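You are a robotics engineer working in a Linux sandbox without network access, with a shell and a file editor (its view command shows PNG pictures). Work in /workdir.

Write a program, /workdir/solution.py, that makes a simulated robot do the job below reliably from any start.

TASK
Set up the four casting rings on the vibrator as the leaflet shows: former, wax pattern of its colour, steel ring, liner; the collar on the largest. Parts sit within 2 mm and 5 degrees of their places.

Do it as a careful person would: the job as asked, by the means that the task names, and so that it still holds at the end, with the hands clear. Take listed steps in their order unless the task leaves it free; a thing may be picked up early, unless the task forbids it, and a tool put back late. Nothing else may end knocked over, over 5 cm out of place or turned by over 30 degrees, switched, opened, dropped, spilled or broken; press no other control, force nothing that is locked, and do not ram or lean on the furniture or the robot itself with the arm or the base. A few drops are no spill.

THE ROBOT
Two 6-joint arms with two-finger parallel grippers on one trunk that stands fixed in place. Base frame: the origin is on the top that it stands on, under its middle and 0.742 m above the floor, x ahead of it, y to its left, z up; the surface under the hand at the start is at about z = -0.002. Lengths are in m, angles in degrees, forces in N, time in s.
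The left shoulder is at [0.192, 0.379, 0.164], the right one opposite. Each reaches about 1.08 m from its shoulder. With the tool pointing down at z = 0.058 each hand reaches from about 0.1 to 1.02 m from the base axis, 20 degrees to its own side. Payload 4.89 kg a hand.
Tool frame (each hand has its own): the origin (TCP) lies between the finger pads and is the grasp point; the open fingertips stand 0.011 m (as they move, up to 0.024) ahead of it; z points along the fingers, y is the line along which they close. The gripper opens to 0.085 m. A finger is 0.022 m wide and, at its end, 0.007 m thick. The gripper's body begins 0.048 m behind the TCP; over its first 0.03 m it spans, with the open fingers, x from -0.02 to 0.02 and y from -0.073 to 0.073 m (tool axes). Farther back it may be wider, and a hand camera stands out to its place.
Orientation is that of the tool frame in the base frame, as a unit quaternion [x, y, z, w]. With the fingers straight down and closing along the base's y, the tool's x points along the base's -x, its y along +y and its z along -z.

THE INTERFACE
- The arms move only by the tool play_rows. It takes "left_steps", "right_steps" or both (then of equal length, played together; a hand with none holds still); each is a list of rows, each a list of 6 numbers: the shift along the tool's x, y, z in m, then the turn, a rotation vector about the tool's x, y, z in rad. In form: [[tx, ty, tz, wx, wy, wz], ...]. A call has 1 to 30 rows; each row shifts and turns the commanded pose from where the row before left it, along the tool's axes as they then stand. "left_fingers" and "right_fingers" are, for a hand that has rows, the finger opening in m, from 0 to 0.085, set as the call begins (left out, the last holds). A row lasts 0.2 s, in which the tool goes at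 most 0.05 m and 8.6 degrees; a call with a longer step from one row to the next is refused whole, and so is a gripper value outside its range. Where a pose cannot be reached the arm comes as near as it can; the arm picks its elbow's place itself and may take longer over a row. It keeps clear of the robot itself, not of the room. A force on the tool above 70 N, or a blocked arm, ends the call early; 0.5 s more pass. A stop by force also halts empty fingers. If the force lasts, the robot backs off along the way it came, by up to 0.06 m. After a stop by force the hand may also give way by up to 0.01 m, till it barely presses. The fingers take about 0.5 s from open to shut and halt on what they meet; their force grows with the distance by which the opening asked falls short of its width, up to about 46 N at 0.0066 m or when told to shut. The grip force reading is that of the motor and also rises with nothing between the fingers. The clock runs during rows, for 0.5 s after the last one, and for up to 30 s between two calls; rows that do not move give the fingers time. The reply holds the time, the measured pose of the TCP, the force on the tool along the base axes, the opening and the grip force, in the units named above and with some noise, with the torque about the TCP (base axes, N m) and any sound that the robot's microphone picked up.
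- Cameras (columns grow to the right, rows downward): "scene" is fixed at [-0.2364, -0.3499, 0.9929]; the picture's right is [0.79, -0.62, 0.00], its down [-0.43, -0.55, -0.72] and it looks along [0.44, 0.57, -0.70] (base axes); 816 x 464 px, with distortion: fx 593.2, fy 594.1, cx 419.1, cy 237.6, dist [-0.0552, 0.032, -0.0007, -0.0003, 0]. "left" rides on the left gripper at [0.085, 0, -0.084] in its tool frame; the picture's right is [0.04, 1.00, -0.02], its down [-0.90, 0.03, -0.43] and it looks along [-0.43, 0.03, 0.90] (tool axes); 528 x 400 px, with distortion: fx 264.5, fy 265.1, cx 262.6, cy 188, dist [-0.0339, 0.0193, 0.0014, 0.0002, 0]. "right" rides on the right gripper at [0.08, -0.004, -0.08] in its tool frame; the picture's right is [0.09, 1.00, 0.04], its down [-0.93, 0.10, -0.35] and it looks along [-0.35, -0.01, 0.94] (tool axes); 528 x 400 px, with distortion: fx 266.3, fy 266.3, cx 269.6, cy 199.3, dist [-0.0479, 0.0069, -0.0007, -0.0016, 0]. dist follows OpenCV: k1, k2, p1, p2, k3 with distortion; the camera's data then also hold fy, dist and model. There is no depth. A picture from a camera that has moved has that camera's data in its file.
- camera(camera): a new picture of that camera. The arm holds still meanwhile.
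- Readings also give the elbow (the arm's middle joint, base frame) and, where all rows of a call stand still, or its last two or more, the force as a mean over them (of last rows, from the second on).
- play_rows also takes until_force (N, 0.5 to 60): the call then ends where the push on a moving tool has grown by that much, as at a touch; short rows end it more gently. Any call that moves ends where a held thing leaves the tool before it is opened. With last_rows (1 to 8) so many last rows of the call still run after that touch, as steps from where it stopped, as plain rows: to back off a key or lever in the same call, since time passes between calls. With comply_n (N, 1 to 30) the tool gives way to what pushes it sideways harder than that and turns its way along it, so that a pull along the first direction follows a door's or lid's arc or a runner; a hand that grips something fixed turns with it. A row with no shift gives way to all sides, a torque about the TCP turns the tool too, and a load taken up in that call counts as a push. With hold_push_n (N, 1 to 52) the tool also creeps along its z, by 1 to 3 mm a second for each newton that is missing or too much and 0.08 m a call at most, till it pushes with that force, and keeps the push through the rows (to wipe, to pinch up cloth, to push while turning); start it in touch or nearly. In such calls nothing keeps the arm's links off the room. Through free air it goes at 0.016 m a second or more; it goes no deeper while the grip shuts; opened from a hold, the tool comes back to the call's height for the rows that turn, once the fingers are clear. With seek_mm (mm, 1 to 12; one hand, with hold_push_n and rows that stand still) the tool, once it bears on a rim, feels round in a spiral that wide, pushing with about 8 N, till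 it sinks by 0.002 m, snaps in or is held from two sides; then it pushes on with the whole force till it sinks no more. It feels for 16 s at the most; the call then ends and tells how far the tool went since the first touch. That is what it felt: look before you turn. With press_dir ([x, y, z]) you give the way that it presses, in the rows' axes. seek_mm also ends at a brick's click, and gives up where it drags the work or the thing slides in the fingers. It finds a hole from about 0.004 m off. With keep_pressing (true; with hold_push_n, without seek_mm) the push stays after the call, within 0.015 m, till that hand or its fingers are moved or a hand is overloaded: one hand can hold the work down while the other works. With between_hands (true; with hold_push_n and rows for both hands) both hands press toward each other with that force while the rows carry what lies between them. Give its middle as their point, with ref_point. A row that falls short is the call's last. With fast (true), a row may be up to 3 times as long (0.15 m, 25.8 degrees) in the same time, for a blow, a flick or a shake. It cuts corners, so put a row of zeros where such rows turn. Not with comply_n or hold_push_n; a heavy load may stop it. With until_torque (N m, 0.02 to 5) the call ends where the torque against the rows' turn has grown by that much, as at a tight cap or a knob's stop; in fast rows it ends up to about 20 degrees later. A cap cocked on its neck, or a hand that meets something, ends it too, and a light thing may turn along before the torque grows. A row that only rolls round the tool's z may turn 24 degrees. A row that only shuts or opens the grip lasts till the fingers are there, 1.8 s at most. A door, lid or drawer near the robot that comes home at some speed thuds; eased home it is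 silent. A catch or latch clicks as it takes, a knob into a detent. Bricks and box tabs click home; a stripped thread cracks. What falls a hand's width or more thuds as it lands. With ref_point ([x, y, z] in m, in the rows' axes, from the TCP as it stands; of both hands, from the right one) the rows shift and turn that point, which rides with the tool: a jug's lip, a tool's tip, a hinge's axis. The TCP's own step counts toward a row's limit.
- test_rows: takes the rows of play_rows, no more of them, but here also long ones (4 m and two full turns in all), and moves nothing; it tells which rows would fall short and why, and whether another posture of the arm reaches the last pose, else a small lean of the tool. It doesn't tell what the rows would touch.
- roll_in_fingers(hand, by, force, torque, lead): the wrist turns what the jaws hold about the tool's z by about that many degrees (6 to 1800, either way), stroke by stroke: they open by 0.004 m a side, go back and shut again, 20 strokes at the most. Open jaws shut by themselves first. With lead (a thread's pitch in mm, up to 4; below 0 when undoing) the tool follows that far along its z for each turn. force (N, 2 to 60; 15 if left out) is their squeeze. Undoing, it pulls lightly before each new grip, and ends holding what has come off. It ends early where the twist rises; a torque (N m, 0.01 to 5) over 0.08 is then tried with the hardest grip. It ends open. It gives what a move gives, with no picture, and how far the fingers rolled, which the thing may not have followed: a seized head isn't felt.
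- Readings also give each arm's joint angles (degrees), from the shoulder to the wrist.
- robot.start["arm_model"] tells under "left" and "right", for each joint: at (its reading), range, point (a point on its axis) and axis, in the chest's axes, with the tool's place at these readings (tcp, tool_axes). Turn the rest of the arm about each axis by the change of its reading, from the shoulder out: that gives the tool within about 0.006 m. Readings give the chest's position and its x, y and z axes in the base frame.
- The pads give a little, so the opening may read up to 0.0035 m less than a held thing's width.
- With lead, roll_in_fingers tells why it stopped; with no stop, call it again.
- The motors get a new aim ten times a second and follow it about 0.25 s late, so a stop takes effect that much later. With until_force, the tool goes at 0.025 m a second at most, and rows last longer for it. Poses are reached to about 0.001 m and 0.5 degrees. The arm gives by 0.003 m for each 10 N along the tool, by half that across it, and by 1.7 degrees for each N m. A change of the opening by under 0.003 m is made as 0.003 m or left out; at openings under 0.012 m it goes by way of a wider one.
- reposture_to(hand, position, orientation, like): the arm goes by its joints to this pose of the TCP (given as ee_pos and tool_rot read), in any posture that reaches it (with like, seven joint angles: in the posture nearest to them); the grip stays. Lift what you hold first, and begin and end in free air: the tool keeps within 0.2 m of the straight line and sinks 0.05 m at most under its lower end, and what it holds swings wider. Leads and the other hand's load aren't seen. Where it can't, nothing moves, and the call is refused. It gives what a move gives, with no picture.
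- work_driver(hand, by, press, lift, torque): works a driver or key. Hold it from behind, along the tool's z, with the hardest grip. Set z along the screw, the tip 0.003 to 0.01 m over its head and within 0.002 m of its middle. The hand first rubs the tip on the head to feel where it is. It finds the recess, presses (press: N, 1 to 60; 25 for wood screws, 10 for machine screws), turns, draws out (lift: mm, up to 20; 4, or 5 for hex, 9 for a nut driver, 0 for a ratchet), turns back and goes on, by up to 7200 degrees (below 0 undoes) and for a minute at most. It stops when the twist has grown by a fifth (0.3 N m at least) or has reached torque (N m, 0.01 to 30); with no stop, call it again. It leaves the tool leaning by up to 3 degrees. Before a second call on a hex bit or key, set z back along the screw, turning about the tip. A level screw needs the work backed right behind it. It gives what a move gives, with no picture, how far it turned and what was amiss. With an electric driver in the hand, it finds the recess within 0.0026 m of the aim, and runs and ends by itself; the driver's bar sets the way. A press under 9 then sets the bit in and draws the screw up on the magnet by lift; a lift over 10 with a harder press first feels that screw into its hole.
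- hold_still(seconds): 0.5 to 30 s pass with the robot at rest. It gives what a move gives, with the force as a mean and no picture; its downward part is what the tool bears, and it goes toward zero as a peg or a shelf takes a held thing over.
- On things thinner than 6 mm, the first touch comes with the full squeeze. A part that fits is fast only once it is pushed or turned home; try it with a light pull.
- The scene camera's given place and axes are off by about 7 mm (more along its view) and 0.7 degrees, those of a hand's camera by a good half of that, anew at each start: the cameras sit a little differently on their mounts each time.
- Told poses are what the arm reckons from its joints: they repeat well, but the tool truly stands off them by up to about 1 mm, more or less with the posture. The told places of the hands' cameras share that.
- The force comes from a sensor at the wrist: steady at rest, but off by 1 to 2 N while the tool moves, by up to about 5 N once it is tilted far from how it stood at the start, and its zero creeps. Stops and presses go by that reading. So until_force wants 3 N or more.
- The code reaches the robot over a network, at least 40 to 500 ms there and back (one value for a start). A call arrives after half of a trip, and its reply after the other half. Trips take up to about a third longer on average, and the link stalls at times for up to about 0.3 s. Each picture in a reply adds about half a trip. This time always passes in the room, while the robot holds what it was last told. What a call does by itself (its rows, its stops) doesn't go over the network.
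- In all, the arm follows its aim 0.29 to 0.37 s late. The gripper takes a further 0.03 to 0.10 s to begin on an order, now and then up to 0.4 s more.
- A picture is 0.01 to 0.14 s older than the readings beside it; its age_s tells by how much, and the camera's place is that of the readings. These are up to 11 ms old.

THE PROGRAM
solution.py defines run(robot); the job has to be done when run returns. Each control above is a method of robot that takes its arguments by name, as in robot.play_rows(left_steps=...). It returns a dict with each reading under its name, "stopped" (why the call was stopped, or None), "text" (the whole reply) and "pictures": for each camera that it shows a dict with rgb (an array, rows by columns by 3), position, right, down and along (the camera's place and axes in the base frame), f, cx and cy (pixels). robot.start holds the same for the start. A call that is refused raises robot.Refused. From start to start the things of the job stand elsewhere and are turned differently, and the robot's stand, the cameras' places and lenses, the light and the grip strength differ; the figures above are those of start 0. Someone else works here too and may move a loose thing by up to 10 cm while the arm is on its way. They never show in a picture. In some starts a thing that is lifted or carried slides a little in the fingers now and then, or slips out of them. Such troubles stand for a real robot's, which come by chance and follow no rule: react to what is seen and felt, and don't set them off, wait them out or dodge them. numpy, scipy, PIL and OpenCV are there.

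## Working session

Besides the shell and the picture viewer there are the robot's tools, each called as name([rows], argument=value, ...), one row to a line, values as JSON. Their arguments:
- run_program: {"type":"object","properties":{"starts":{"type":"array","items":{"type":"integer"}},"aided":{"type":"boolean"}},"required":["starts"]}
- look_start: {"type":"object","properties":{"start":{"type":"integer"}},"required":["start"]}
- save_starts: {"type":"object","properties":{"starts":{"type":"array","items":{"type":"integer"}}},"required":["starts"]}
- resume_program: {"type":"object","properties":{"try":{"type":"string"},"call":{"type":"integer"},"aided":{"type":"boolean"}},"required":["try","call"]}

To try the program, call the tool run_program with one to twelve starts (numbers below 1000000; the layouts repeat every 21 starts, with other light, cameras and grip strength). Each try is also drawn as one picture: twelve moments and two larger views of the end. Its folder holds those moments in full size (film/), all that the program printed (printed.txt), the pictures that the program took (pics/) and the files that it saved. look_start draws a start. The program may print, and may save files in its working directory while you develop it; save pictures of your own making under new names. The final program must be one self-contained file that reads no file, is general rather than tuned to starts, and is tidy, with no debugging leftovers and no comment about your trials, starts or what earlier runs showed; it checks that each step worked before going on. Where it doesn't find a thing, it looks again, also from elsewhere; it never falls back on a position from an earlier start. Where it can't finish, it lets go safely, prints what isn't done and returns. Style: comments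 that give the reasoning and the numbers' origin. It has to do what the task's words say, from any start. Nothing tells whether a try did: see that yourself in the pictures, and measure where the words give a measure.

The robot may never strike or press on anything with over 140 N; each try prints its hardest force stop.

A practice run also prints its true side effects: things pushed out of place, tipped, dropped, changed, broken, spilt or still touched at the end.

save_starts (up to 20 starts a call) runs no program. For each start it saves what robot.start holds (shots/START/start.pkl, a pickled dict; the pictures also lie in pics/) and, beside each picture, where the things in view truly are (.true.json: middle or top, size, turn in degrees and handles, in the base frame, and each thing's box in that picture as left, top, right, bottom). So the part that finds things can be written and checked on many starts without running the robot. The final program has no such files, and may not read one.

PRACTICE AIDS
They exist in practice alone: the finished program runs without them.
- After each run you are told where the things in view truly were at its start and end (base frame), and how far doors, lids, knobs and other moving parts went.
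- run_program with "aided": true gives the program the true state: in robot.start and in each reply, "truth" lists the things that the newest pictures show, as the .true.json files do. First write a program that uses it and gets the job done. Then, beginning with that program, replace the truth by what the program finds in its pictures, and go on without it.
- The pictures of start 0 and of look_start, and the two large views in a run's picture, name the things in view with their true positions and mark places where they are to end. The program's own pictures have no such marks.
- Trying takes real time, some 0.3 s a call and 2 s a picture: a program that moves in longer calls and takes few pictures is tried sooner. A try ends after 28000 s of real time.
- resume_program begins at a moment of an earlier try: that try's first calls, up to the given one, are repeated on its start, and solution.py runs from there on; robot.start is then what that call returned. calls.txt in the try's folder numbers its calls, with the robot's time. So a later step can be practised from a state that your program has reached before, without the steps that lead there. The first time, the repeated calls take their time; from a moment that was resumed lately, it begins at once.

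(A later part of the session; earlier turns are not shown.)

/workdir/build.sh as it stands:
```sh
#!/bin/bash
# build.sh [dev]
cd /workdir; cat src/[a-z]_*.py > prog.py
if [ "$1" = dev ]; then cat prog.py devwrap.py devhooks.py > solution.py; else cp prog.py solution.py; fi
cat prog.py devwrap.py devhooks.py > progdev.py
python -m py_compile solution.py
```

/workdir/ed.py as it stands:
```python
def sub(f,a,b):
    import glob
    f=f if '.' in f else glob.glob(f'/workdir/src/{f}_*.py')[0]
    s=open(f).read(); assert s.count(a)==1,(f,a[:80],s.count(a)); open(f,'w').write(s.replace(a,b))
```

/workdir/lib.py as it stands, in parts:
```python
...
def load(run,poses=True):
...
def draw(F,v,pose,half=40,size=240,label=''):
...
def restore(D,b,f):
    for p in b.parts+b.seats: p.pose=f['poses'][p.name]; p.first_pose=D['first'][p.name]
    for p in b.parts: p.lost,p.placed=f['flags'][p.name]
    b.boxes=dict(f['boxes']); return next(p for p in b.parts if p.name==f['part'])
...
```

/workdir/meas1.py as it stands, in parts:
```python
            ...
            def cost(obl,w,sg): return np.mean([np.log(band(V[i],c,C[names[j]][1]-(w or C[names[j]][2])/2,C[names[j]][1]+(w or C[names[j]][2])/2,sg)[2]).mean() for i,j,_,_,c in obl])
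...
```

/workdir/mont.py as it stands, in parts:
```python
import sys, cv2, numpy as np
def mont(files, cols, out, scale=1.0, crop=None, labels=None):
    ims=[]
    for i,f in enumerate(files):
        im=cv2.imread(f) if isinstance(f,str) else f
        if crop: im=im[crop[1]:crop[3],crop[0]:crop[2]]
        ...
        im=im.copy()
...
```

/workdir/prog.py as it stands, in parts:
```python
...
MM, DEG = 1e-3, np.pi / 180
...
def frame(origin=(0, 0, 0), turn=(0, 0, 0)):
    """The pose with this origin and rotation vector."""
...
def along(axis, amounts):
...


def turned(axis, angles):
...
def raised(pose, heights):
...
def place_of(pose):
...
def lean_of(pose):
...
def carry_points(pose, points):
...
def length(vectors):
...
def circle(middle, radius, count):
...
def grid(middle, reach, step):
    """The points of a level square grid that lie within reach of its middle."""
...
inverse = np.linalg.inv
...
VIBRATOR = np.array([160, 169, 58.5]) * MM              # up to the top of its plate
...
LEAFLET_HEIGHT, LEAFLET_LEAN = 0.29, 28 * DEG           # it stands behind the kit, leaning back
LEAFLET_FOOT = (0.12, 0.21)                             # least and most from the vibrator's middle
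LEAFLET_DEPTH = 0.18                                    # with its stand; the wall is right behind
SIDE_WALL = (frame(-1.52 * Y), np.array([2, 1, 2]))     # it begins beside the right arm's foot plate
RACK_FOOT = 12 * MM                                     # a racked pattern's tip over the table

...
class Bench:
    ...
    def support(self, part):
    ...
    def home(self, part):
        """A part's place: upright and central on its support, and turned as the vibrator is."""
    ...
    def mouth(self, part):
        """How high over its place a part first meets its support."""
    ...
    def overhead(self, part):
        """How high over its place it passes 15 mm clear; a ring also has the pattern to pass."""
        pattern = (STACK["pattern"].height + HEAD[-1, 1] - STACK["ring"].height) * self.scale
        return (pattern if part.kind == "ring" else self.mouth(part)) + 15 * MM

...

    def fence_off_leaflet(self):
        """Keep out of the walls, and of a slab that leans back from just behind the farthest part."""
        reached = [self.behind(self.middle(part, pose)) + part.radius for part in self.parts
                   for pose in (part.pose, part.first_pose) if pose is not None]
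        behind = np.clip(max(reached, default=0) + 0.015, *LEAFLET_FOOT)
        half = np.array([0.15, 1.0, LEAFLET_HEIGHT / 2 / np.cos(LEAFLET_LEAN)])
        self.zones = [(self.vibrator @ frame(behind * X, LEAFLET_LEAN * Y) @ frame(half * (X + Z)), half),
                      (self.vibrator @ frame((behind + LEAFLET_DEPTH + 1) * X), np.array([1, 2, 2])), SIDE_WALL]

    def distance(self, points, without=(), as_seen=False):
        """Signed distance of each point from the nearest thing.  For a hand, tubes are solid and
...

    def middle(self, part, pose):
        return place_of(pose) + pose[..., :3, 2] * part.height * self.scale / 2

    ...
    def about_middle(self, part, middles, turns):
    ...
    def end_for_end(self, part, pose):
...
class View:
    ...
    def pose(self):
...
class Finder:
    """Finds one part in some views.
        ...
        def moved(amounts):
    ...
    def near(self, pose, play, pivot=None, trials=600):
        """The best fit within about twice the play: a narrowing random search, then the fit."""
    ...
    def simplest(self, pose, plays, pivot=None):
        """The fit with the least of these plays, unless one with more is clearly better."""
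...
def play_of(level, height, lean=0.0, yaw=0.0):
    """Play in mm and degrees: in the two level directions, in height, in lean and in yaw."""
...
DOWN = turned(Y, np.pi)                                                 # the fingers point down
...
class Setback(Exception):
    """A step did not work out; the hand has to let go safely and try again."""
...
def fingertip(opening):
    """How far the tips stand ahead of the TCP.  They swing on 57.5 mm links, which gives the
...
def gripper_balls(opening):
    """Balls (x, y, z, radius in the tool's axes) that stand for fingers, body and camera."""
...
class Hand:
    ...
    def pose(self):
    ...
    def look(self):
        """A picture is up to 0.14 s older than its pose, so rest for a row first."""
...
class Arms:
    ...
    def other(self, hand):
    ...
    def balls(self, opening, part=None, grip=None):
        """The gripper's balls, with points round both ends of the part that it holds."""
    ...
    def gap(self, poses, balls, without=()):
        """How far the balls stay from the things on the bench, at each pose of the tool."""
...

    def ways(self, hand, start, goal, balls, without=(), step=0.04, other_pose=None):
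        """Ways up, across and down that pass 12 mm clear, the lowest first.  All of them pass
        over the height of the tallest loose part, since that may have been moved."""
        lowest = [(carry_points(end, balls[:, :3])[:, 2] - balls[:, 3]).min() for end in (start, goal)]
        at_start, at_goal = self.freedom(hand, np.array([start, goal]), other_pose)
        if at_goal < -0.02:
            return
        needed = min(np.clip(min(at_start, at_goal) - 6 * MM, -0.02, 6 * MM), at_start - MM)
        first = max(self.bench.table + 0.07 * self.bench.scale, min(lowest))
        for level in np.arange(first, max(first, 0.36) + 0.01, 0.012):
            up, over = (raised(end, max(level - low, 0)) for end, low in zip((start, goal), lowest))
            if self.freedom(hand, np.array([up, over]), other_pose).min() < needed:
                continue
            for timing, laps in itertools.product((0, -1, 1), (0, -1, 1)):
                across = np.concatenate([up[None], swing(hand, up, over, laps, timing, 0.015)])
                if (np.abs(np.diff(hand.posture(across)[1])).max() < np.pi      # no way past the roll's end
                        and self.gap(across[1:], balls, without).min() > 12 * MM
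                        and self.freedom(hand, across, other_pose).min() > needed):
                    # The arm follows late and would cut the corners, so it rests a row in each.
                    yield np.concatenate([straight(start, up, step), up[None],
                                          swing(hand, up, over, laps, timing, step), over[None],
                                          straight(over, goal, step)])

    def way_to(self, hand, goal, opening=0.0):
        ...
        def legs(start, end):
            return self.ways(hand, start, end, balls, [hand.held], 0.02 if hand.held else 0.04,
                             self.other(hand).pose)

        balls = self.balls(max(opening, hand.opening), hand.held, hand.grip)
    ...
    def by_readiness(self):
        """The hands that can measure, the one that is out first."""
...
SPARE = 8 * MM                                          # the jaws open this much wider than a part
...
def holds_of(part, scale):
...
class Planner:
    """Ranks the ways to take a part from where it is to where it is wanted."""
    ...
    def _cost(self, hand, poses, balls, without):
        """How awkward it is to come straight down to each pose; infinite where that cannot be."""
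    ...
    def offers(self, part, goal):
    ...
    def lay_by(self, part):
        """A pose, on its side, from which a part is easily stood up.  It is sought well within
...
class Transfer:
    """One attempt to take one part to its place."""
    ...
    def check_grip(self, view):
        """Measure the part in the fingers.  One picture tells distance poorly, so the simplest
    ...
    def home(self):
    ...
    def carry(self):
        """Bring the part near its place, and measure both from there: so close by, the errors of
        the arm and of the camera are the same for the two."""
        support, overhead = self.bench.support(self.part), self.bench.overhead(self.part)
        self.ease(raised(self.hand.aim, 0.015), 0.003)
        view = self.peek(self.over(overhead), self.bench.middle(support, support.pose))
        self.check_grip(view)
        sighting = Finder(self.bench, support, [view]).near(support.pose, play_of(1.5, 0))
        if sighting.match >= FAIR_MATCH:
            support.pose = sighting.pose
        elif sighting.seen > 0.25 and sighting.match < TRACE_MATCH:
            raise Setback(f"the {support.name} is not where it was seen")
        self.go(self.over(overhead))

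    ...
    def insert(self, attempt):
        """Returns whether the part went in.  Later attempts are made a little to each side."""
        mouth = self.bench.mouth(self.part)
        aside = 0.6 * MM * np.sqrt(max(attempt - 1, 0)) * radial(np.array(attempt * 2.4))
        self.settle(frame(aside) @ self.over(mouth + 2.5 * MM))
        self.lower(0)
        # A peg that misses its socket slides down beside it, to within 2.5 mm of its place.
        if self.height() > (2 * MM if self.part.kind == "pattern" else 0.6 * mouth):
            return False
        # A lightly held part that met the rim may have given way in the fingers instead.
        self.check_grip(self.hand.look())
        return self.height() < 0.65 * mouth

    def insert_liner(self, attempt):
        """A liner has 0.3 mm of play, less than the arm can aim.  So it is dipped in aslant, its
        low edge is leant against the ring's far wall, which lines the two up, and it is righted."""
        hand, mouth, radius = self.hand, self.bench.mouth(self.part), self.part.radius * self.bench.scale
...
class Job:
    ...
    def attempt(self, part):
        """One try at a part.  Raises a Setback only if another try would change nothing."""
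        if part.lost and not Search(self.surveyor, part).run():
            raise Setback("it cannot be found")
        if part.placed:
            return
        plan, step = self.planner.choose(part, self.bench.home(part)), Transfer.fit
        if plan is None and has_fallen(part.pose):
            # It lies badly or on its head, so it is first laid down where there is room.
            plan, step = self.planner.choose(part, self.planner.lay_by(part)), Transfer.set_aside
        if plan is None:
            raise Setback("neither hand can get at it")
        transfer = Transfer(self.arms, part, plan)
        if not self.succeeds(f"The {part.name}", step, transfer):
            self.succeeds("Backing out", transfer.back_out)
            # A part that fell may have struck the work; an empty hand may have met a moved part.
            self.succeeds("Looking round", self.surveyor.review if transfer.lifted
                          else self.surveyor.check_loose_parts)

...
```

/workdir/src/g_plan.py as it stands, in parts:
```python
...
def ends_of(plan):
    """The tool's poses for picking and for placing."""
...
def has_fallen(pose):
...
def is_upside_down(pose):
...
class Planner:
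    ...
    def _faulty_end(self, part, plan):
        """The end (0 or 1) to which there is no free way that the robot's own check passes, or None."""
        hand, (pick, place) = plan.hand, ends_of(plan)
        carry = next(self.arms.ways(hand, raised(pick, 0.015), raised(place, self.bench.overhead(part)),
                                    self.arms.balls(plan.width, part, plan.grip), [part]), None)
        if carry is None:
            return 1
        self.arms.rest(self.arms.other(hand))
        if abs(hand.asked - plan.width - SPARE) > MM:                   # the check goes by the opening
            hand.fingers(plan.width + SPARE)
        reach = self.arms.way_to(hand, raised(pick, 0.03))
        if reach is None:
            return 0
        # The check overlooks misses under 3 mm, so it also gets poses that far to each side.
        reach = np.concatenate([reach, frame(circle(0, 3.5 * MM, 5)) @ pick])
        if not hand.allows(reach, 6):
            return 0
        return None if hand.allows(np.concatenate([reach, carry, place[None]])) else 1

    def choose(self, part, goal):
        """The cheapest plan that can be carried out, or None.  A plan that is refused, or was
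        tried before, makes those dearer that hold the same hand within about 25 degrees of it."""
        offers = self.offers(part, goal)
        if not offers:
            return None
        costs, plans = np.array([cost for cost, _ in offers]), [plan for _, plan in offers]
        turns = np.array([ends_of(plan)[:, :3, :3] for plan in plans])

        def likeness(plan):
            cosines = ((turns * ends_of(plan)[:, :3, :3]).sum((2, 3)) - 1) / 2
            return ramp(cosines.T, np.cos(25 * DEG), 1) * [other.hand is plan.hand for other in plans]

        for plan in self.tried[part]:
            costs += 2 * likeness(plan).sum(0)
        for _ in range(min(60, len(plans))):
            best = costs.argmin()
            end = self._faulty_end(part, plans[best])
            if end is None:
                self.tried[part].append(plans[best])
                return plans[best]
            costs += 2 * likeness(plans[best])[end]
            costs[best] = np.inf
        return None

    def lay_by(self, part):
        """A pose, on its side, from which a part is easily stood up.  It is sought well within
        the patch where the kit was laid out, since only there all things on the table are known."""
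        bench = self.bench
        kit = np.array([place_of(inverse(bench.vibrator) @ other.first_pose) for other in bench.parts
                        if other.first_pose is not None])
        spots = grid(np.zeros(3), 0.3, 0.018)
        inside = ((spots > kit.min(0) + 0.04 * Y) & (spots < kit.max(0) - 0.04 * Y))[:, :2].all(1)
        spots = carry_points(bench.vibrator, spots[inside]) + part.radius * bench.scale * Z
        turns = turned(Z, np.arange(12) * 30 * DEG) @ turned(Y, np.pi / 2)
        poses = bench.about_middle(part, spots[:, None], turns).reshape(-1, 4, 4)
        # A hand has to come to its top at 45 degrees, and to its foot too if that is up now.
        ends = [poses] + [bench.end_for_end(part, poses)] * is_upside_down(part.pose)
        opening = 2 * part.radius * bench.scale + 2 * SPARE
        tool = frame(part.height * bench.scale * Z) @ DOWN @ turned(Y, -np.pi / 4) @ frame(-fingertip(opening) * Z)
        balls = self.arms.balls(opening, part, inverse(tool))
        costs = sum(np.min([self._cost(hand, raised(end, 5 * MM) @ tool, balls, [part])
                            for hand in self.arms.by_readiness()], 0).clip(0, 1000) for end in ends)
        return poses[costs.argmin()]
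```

View /workdir/tmp/m.png

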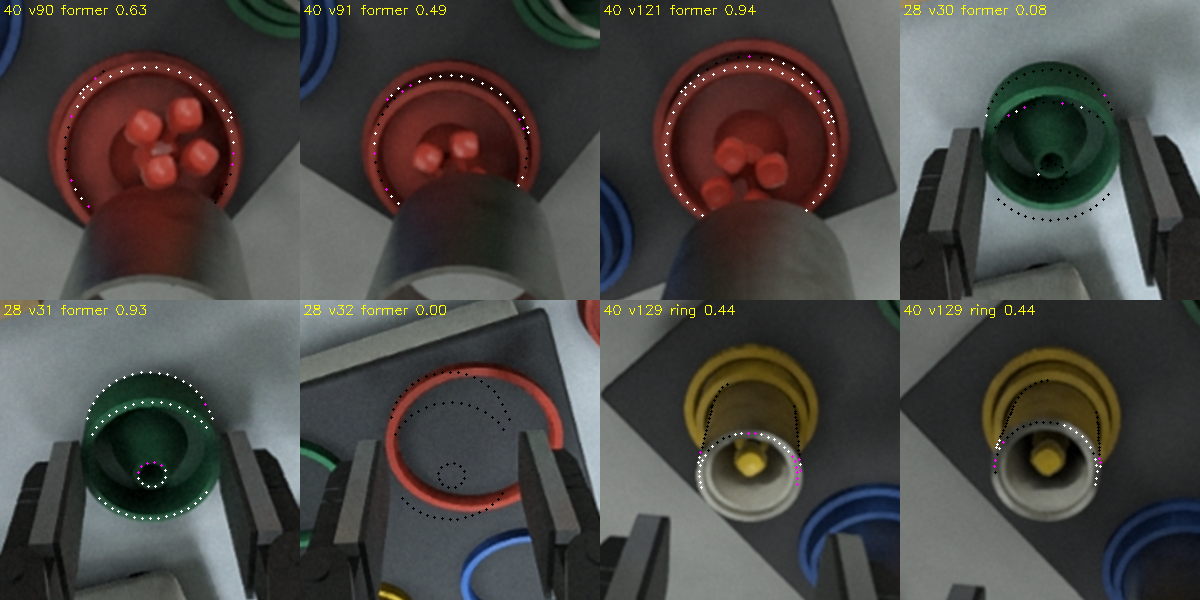

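```bash
cd /workdir && export OMP_NUM_THREADS=1 && cat > t46.py <<'E'
from lib import *
D,b,arms,view=load('020_start28'); m=D['measures'][0]; p=restore(D,b,m); p.pose=m['got']; p.lost=False; b.fence_off_leaflet()
arms.resting=lambda h:h is not arms.hands[0]
P=Planner(arms); print('table',b.table,'scale',b.scale,p.pose.round(3),place_of(b.vibrator))
print(len(P.offers(p,b.home(p)))); g=P.lay_by(p); print(g.round(3)); o=sorted(P.offers(p,g),key=lambda o:o[0]); print(len(o),[(round(c,1),pl.hand.name,round(180-lean_of(pl.grip)/DEG),pl.pinch.round(4)) for c,pl in o[:5]])
hold=holds_of(p,b.scale)[0]
for h in arms.hands:
  for aside,past,extra in [(0,hold.past,0)]+P.PINCHES[:6]:
    pinch=np.array([aside,0,fingertip(hold.width)-past]); tools=turned(Z,hold.spins)@frame(hold.points)@DOWN@turned(Y,P.FALLEN_TILTS[:,None])@frame(-pinch); balls=gripper_balls(hold.width+SPARE)
    a=P._cost(h,p.pose@tools,balls,[p]).min(1); c=P._cost(h,g@tools,balls,[p]).min(1)
    print(h.name,aside,past,'pick',(P.FALLEN_TILTS[np.isfinite(a)]/DEG).round().astype(int),'place',(P.FALLEN_TILTS[np.isfinite(c)]/DEG).round().astype(int))
F=Finder(b,p,[view(k) for k in range(m['view']-3,m['view'])]); mont([draw(F,v,p.pose,half=110,size=400) for v in F.views],3,'tmp/m.png')
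E
python3 t46.py
```

```text
table -3.844353195268929e-05 scale 0.9826331459713075 [[-1.   -0.02  0.04  0.44]
 [-0.02  1.    0.01  0.49]
 [-0.04  0.01 -1.    0.02]
 [ 0.    0.    0.    1.  ]] [ 0.35  0.36 -0.  ]
0
[[ 0.    0.    1.    0.19]
 [ 0.    1.    0.    0.25]
 [-1.    0.    0.    0.02]
 [ 0.    0.    0.    1.  ]]
0 []
left 0 0.0040287958984823605 pick [-165 -155 -145 -135  135  145  155  165] place [-105  -95  -85  -75  -65  -55  -45   55   65   75   85   95  105]
left -0.004 0.005 pick [-165 -155 -145 -135  145  155  165] place [-95 -85 -75 -65 -55 -45  65  75  85  95 105]
left -0.004 0.003 pick [-165 -155 -145 -135 -125  135  145  155  165] place [-95 -85 -75 -65 -55 -45  65  75  85  95 105 115 125]
left -0.007 0.005 pick [-165 -155 -145 -135 -125  155  165] place [-95 -85 -75 -65 -55 -45 -35  65  75  85  95 105 115 125]
left -0.007 0.003 pick [-165 -155 -145 -135 -125  145  155  165] place [-95 -85 -75 -65 -55 -45 -35  65  75  85  95 105 115 125]
left -0.0075 0.0022 pick [-165 -155 -145 -135 -125  145  155  165] place [-95 -85 -75 -65 -55 -45 -35  65  75  85  95 105 115 125]
left -0.008400000000000001 0.0017 pick [-165 -155 -145 -135 -125  145  155  165] place [-105  -95  -85  -75  -65  -55  -45  -35   65   75   85   95  105  115  125]
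right 0 0.0040287958984823605 pick [-155  155] place [-135 -125 -115 -105  -95  -85  -75  -65  -55  -45   55   65   75   85   95  105  115  125  135  145]
right -0.004 0.005 pick [-155 -145] place [-135 -125 -115 -105  -95  -85  -75  -65  -55  -45   55   65   75   85   95  105  115  125  135  145]
right -0.004 0.003 pick [-155 -145] place [-135 -125 -115 -105  -95  -85  -75  -65  -55  -45   55   65   75   85   95  105  115  125  135  145]
right -0.007 0.005 pick [-155 -145] place [-135 -125 -115 -105  -95  -85  -75  -65  -55  -45  -35   65   75   85   95  105  115  125  135  145]
right -0.007 0.003 pick [-155 -145] place [-135 -125 -115 -105  -95  -85  -75  -65  -55  -45  -35   65   75   85   95  105  115  125  135  145]
right -0.0075 0.0022 pick [-155 -145] place [-135 -125 -115 -105  -95  -85  -75  -65  -55  -45  -35   65   75   85   95  105  115  125  135  145]
right -0.008400000000000001 0.0017 pick [-155 -145] place [-135 -125 -115 -105  -95  -85  -75  -65  -55  -45  -35   65   75   85   95  105  115  125  135  145]
```

View /workdir/tmp/m.png

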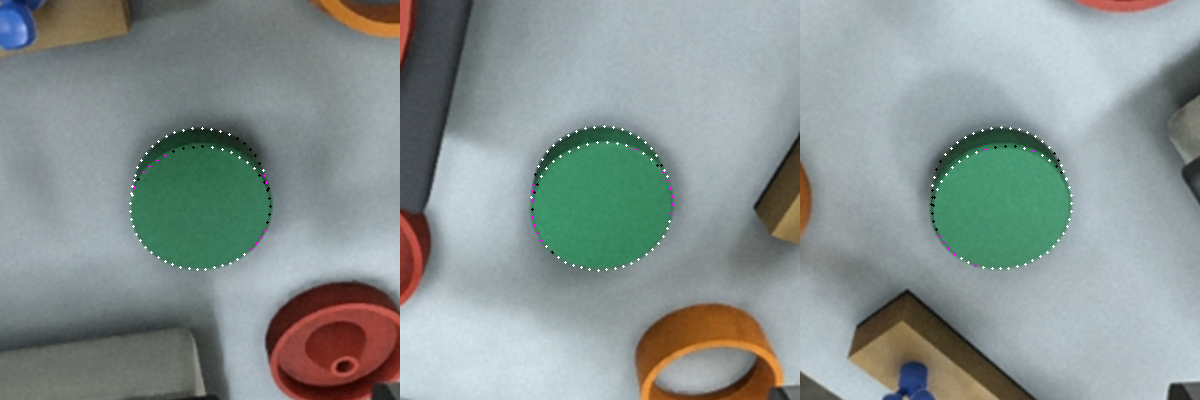

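```bash
cd /workdir && export OMP_NUM_THREADS=1 && cp -r src src_020 && python3 - <<'E'
from ed import sub
s=open('src/g_plan.py').read()
s=s[:s.index('    def lay_by(')]+'''    def lay_bys(self, part):
        """Poses on the table for a part that cannot go straight to its place, in lists that bring it
        ever less upright; the last only gives it more room.  A former that is let go at 64 degrees
        is past its tipping point and settles on its base.  They are sought within the patch where
        the kit was laid out, since only there all things on the table are known."""
        bench, radius, height = self.bench, part.radius * self.bench.scale, part.height * self.bench.scale
        kit = np.array([place_of(inverse(bench.vibrator) @ other.first_pose) for other in bench.parts
                        if other.first_pose is not None])
        spots = grid(np.zeros(3), 0.3, 0.018)
        spots = carry_points(bench.vibrator, spots[((spots > kit.min(0)) & (spots < kit.max(0)))[:, :2].all(1)])
        # A hand has to get at the end that is up now, at 45 degrees and with its camera either way.
        opening, upside_down = 2 * radius + 2 * SPARE, is_upside_down(part.pose)
        end = (bench.end_for_end(part, frame()) if upside_down else frame()) @ frame(height * Z)
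        tools = end @ DOWN @ turned(Y, -np.pi / 4) @ frame(-fingertip(opening) * Z, along(Z, [0, np.pi]))
        leans = np.array({"former": (0, 64, 90, 180), "pattern": (90, 180)}.get(part.kind, (0, 90)))
        for lean in leans[leans <= (180 if upside_down else 90 * has_fallen(part.pose))] * DEG:
            middles = spots + (abs(np.cos(lean)) * height / 2 + np.sin(lean) * radius) * Z
            turns = turned(Z, np.arange(12) * 30 * DEG) @ turned(Y, lean)
            poses = bench.about_middle(part, middles[:, None], turns).reshape(-1, 4, 4)
            # The part itself may roll or tip by its own width.
            crowding = 10 * np.exp((radius - bench.clearing(spots, part)) / 0.02).repeat(len(turns))
            costs = [crowding + self._cost(hand, poses @ tool, gripper_balls(opening), [part])
                     for hand in self.arms.by_readiness() for tool in tools]
            yield poses[list({cost.argmin() for cost in costs if cost.min() < np.inf})]
'''
s=s.replace('def choose(self, part, goal):','def choose(self, part, goals):').replace('        offers = self.offers(part, goal)\n','        offers = [offer for goal in goals for offer in self.offers(part, goal)]\n')
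open('src/g_plan.py','w').write(s)
sub('b','''    def middle(self, part, pose):
''','''    def clearing(self, spots, part):
        """How far round each spot on the table there is nothing but that part, up to 80 mm."""
        steps = np.arange(0, 80, 4) * MM
        around = spots[:, None, None] + along(circle(0, 1, 16), steps).transpose(2, 0, 1) + 8 * MM * Z
        return 4 * MM * (self.distance(around, [part]) > 0).all(-1).cumprod(-1).sum(-1)

    def middle(self, part, pose):
''')
sub('b','''    def fence_off_leaflet(self):
        """Keep out of the walls, and of a slab that leans back from just behind the farthest part."""
        reached = [self.behind(self.middle(part, pose)) + part.radius for part in self.parts
                   for pose in (part.pose, part.first_pose) if pose is not None]
        behind = np.clip(max(reached, default=0) + 0.015, *LEAFLET_FOOT)
        half = np.array([0.15, 1.0, LEAFLET_HEIGHT / 2 / np.cos(LEAFLET_LEAN)])
        self.zones = [(self.vibrator @ frame(behind * X, LEAFLET_LEAN * Y) @ frame(half * (X + Z)), half),
                      (self.vibrator @ frame((behind + LEAFLET_DEPTH + 1) * X), np.array([1, 2, 2])), SIDE_WALL]
''','''    def fence_in(self):
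        """Keep out of the leaflet, as a slab that leans back from just behind the farthest part,
        of the walls, and of the other work on the table, which lies to the right of the kit."""
        reached = [place_of(inverse(self.vibrator) @ frame(self.middle(part, pose))) * (X - Y) + part.radius
                   for part in self.parts for pose in (part.pose, part.first_pose) if pose is not None]
        behind, right, _ = np.max(reached + [VIBRATOR / 2], 0)
        behind = np.clip(behind + 0.015, *LEAFLET_FOOT)
        half = np.array([0.15, 1.0, LEAFLET_HEIGHT / 2 / np.cos(LEAFLET_LEAN)])
        self.zones = [(self.vibrator @ frame(behind * X, LEAFLET_LEAN * Y) @ frame(half * (X + Z)), half),
                      (self.vibrator @ frame((behind + LEAFLET_DEPTH + 1) * X), np.array([1, 2, 2])), SIDE_WALL,
                      (self.vibrator @ frame(-(right + 0.04 + 1) * Y), np.array([1, 1, OTHER_WORK]))]
''')
sub('b','''RACK_FOOT = 12 * MM ''','''OTHER_WORK = 0.04                                       # the height of the dental model and its racks
RACK_FOOT = 12 * MM ''')
sub('b','''        """How high over its place it passes 15 mm clear; a ring also has the pattern to pass."""''','''        """How high over its place it passes clear; a ring also has the pattern to pass."""''')
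sub('b','''self.mouth(part)) + 15 * MM''','''self.mouth(part)) + 19 * MM''')
sub('e','''        """Ways up, across and down that pass 12 mm clear, the lowest first.  All of them pass
        over the height of the tallest loose part, since that may have been moved."""
''','''        """Ways up, across and down, the lowest first.  They pass 12 mm clear, or with a load as far
        as that can slide in the fingers, and over the tallest loose part, which may have been moved."""
        clear = (18 if load else 12) * MM
''')
sub('e','def ways(self, hand, start, goal, balls, without=(), step=0.04, other_pose=None):','def ways(self, hand, start, goal, balls, load, other_pose=None):')
sub('e','        clear = (18 if load else 12) * MM\n','        clear, step = (18 * MM, 0.02) if load else (12 * MM, 0.04)\n')
sub('e','self.gap(across[1:], balls, without).min() > 12 * MM','self.gap(across[1:], balls, [load]).min() > clear')
sub('e','''            return self.ways(hand, start, end, balls, [hand.held], 0.02 if hand.held else 0.04,
                             self.other(hand).pose)
''','''            return self.ways(hand, start, end, balls, hand.held, self.other(hand).pose)
''')
sub('g','self.arms.balls(plan.width, part, plan.grip), [part]), None)','self.arms.balls(plan.width, part, plan.grip), part), None)')
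sub('i','''        plan, step = self.planner.choose(part, self.bench.home(part)), Transfer.fit
        if plan is None and has_fallen(part.pose):
            # It lies badly or on its head, so it is first laid down where there is room.
            plan, step = self.planner.choose(part, self.planner.lay_by(part)), Transfer.set_aside
''','''        plan, step = self.planner.choose(part, [self.bench.home(part)]), Transfer.fit
        if plan is None:
            # It is hemmed in or on its head, so it is first put down where there is room.
            plans = (self.planner.choose(part, goals) for goals in self.planner.lay_bys(part))
            plan, step = next(filter(None, plans), None), Transfer.set_aside
''')
sub('h','''        sighting = Finder(self.bench, support, [view]).near(support.pose, play_of(1.5, 0))
''','''        # Half hidden, a former's rim is easily confused with its seat's; so look close by first.
        sighting = Finder(self.bench, support, [view]).simplest(support.pose, [play_of(0.6, 0), play_of(2, 0)])
''')
sub('h','''                self.check_grip(self.hand.look())
        else:
''','''                self.check_grip(self.hand.look())
                slid = place_of(self.hand.grip) - place_of(self.plan.grip)
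                if length(slid) > 3 * MM and length(place_of(self.part.pose) - place_of(self.origin)) < 0.03:
                    raise Setback("it slid in the fingers as it was lifted") from None
        else:
''')
E
sed -i 's/fence_off_leaflet/fence_in/g' src/*.py lib.py t*.py; bash build.sh dev; cat t23.py; cat > t47.py <<'E'
from lib import *
D,b,arms,view=load('020_start28'); m=D['measures'][0]; p=restore(D,b,m); p.pose=m['got']; p.lost=False; b.fence_in()
arms.resting=lambda h:h is not arms.hands[0]
P=Planner(arms); t=time.time()
for goals in P.lay_bys(p):
    print('goals',len(goals),round(time.time()-t))
    for g in goals:
        o=sorted(P.offers(p,g),key=lambda o:o[0]); print(' ',round(lean_of(g)/DEG),place_of(g),len(o),[(round(c,1),pl.hand.name,round(180-lean_of(pl.grip)/DEG),round(pl.pinch[0]*1e3),next(arms.ways(pl.hand,raised(ends_of(pl)[0],.015),raised(ends_of(pl)[1],.02),arms.balls(pl.width,p,pl.grip),p),None) is not None) for c,pl in o[:3]])
E
python3 t47.py
```

```text
from lib import *
rng=np.random.default_rng(int(sys.argv[1]))
for st in map(int,sys.argv[2:]):
    b,arms=layout(st); P=Planner(arms); out=[]
    for p in b.parts:
        if p.kind=='pattern' or rng.random()<.3:
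            home=b.home(p)
            while True:
                u=rng.random(); spot=b.floor(p,(place_of(p.first_pose)*u+place_of(home)*(1-u)+rng.normal(0,.03,3))[None])[0]
                lean,h=(90,p.radius) if p.kind!='pattern' else [(75,.0076),(83,.0065),(96,.0055),(96,.0055)][p.size]
                pose=b.about_middle(p,spot+h*b.scale*Z,turned(Z,rng.random()*6.3)@turned(Y,lean*DEG)@turned(Z,[45,-90,0,0][p.size]*DEG))
                pts=carry_points(b.sized(pose),np.array([[0,0,0],[0,0,p.height]]))
                if b.distance(pts,[p]).min()>min(h*.8,.004 if p.kind=='pattern' else 1) and min(abs(spot[2]-b.table),abs(spot[2]-b.table-.0585*b.scale))<.0003: break
            p.pose=pose; pl=P.plans(p,home); tag=''
            if not pl: pl=P.plans(p,P.lay_by(p)); tag='aside:'
            out.append(f"{p.kind[:3]}{p.size}@{'plate' if spot[2]>.03 else 'table'}:{tag}"+(f"{pl[0].hand.name[0]}{180-lean_of(pl[0].grip)/DEG:.0f}p{pl[0].pinch[0]*1000:.1f}y{p.twist(yaw_of(pl[0].goal)-yaw_of(home))/DEG:.0f}" if pl else 'NONE'))
        p.pose=b.home(p); p.placed=True
    print(st,' '.join(out),flush=True)Traceback (most recent call last):
  File "/workdir/t47.py", line 5, in <module>
    for goals in P.lay_bys(p):
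                 ~~~~~~~~~^^^
  File "/workdir/progdev.py", line 1547, in lay_bys
    crowding = 10 * np.exp((radius - bench.clearing(spots, part)) / 0.02).repeat(len(turns))
                                     ~~~~~~~~~~~~~~^^^^^^^^^^^^^
  File "/workdir/progdev.py", line 353, in clearing
    around = spots[:, None, None] + along(circle(0, 1, 16), steps).transpose(2, 0, 1) + 8 * MM * Z
             ~~~~~~~~~~~~~~~~~~~~~^~~~~~~~~~~~~~~~~~~~~~~~~~~~~~~~~~~~~~~~~~~~~~~~~~~
ValueError: operands could not be broadcast together with shapes (384,1,1,3) (3,20,16) 
```

```bash
cd /workdir && export OMP_NUM_THREADS=1 && python3 - <<'E'
from ed import sub
s=open('src/b_kit.py').read(); a=s.index('    def clearing('); b=s.index('    def middle(')
open('src/b_kit.py','w').write(s[:a]+s[b:])
sub('g','''            # The part itself may roll or tip by its own width.
            crowding = 10 * np.exp((radius - bench.clearing(spots, part)) / 0.02).repeat(len(turns))
            costs = [crowding + self._cost(hand, poses @ tool, gripper_balls(opening), [part])
''','''            costs = [crowding.repeat(len(turns)) + self._cost(hand, poses @ tool, gripper_balls(opening), [part])
''')
sub('g','''        # A hand has to get at the end''','''        # The part needs its own room, and is better off with more, since it may roll or tip.
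        around, own = grid(8 * MM * Z, 0.06, 0.007), np.hypot(radius, height / 2) + 0.01
        blocked = bench.distance(spots[:, None] + around, [part]) < 0
        crowding = np.where((blocked & (length(around) < own)).any(1), np.inf, 0.2 * blocked.sum(1))
        # A hand has to get at the end''')
E
bash build.sh dev; python3 t47.py
```

```text
goals 0 0
goals 0 6
goals 4 12
  90 [0.22 0.56 0.02] 304 [(np.float64(11.0), 'left', 145, 0, True), (np.float64(11.0), 'left', 145, 0, True), (np.float64(11.2), 'left', 145, 0, True)]
  90 [0.19 0.16 0.02] 2 [(np.float64(19.4), 'right', 155, 0, True), (np.float64(19.4), 'right', 155, 0, True)]
  90 [0.39 0.16 0.02] 70 [(np.float64(11.2), 'left', 135, 0, True), (np.float64(11.2), 'left', 135, 0, True), (np.float64(11.7), 'left', 135, 0, True)]
  90 [0.22 0.56 0.02] 303 [(np.float64(11.6), 'left', 135, 0, True), (np.float64(11.6), 'left', 135, 0, True), (np.float64(11.6), 'left', 135, 0, True)]
goals 3 38
  180 [0.22 0.55 0.01] 520 [(np.float64(4.6), 'left', 165, 0, True), (np.float64(4.6), 'left', 165, 0, True), (np.float64(4.6), 'left', 165, 0, True)]
  180 [0.22 0.55 0.01] 520 [(np.float64(4.6), 'left', 165, 0, True), (np.float64(4.6), 'left', 165, 0, True), (np.float64(4.6), 'left', 165, 0, True)]
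  180 [0.19 0.16 0.01] 606 [(np.float64(4.0), 'left', 165, 0, True), (np.float64(4.0), 'left', 165, 0, True), (np.float64(4.1), 'left', 165, 0, True)]
```

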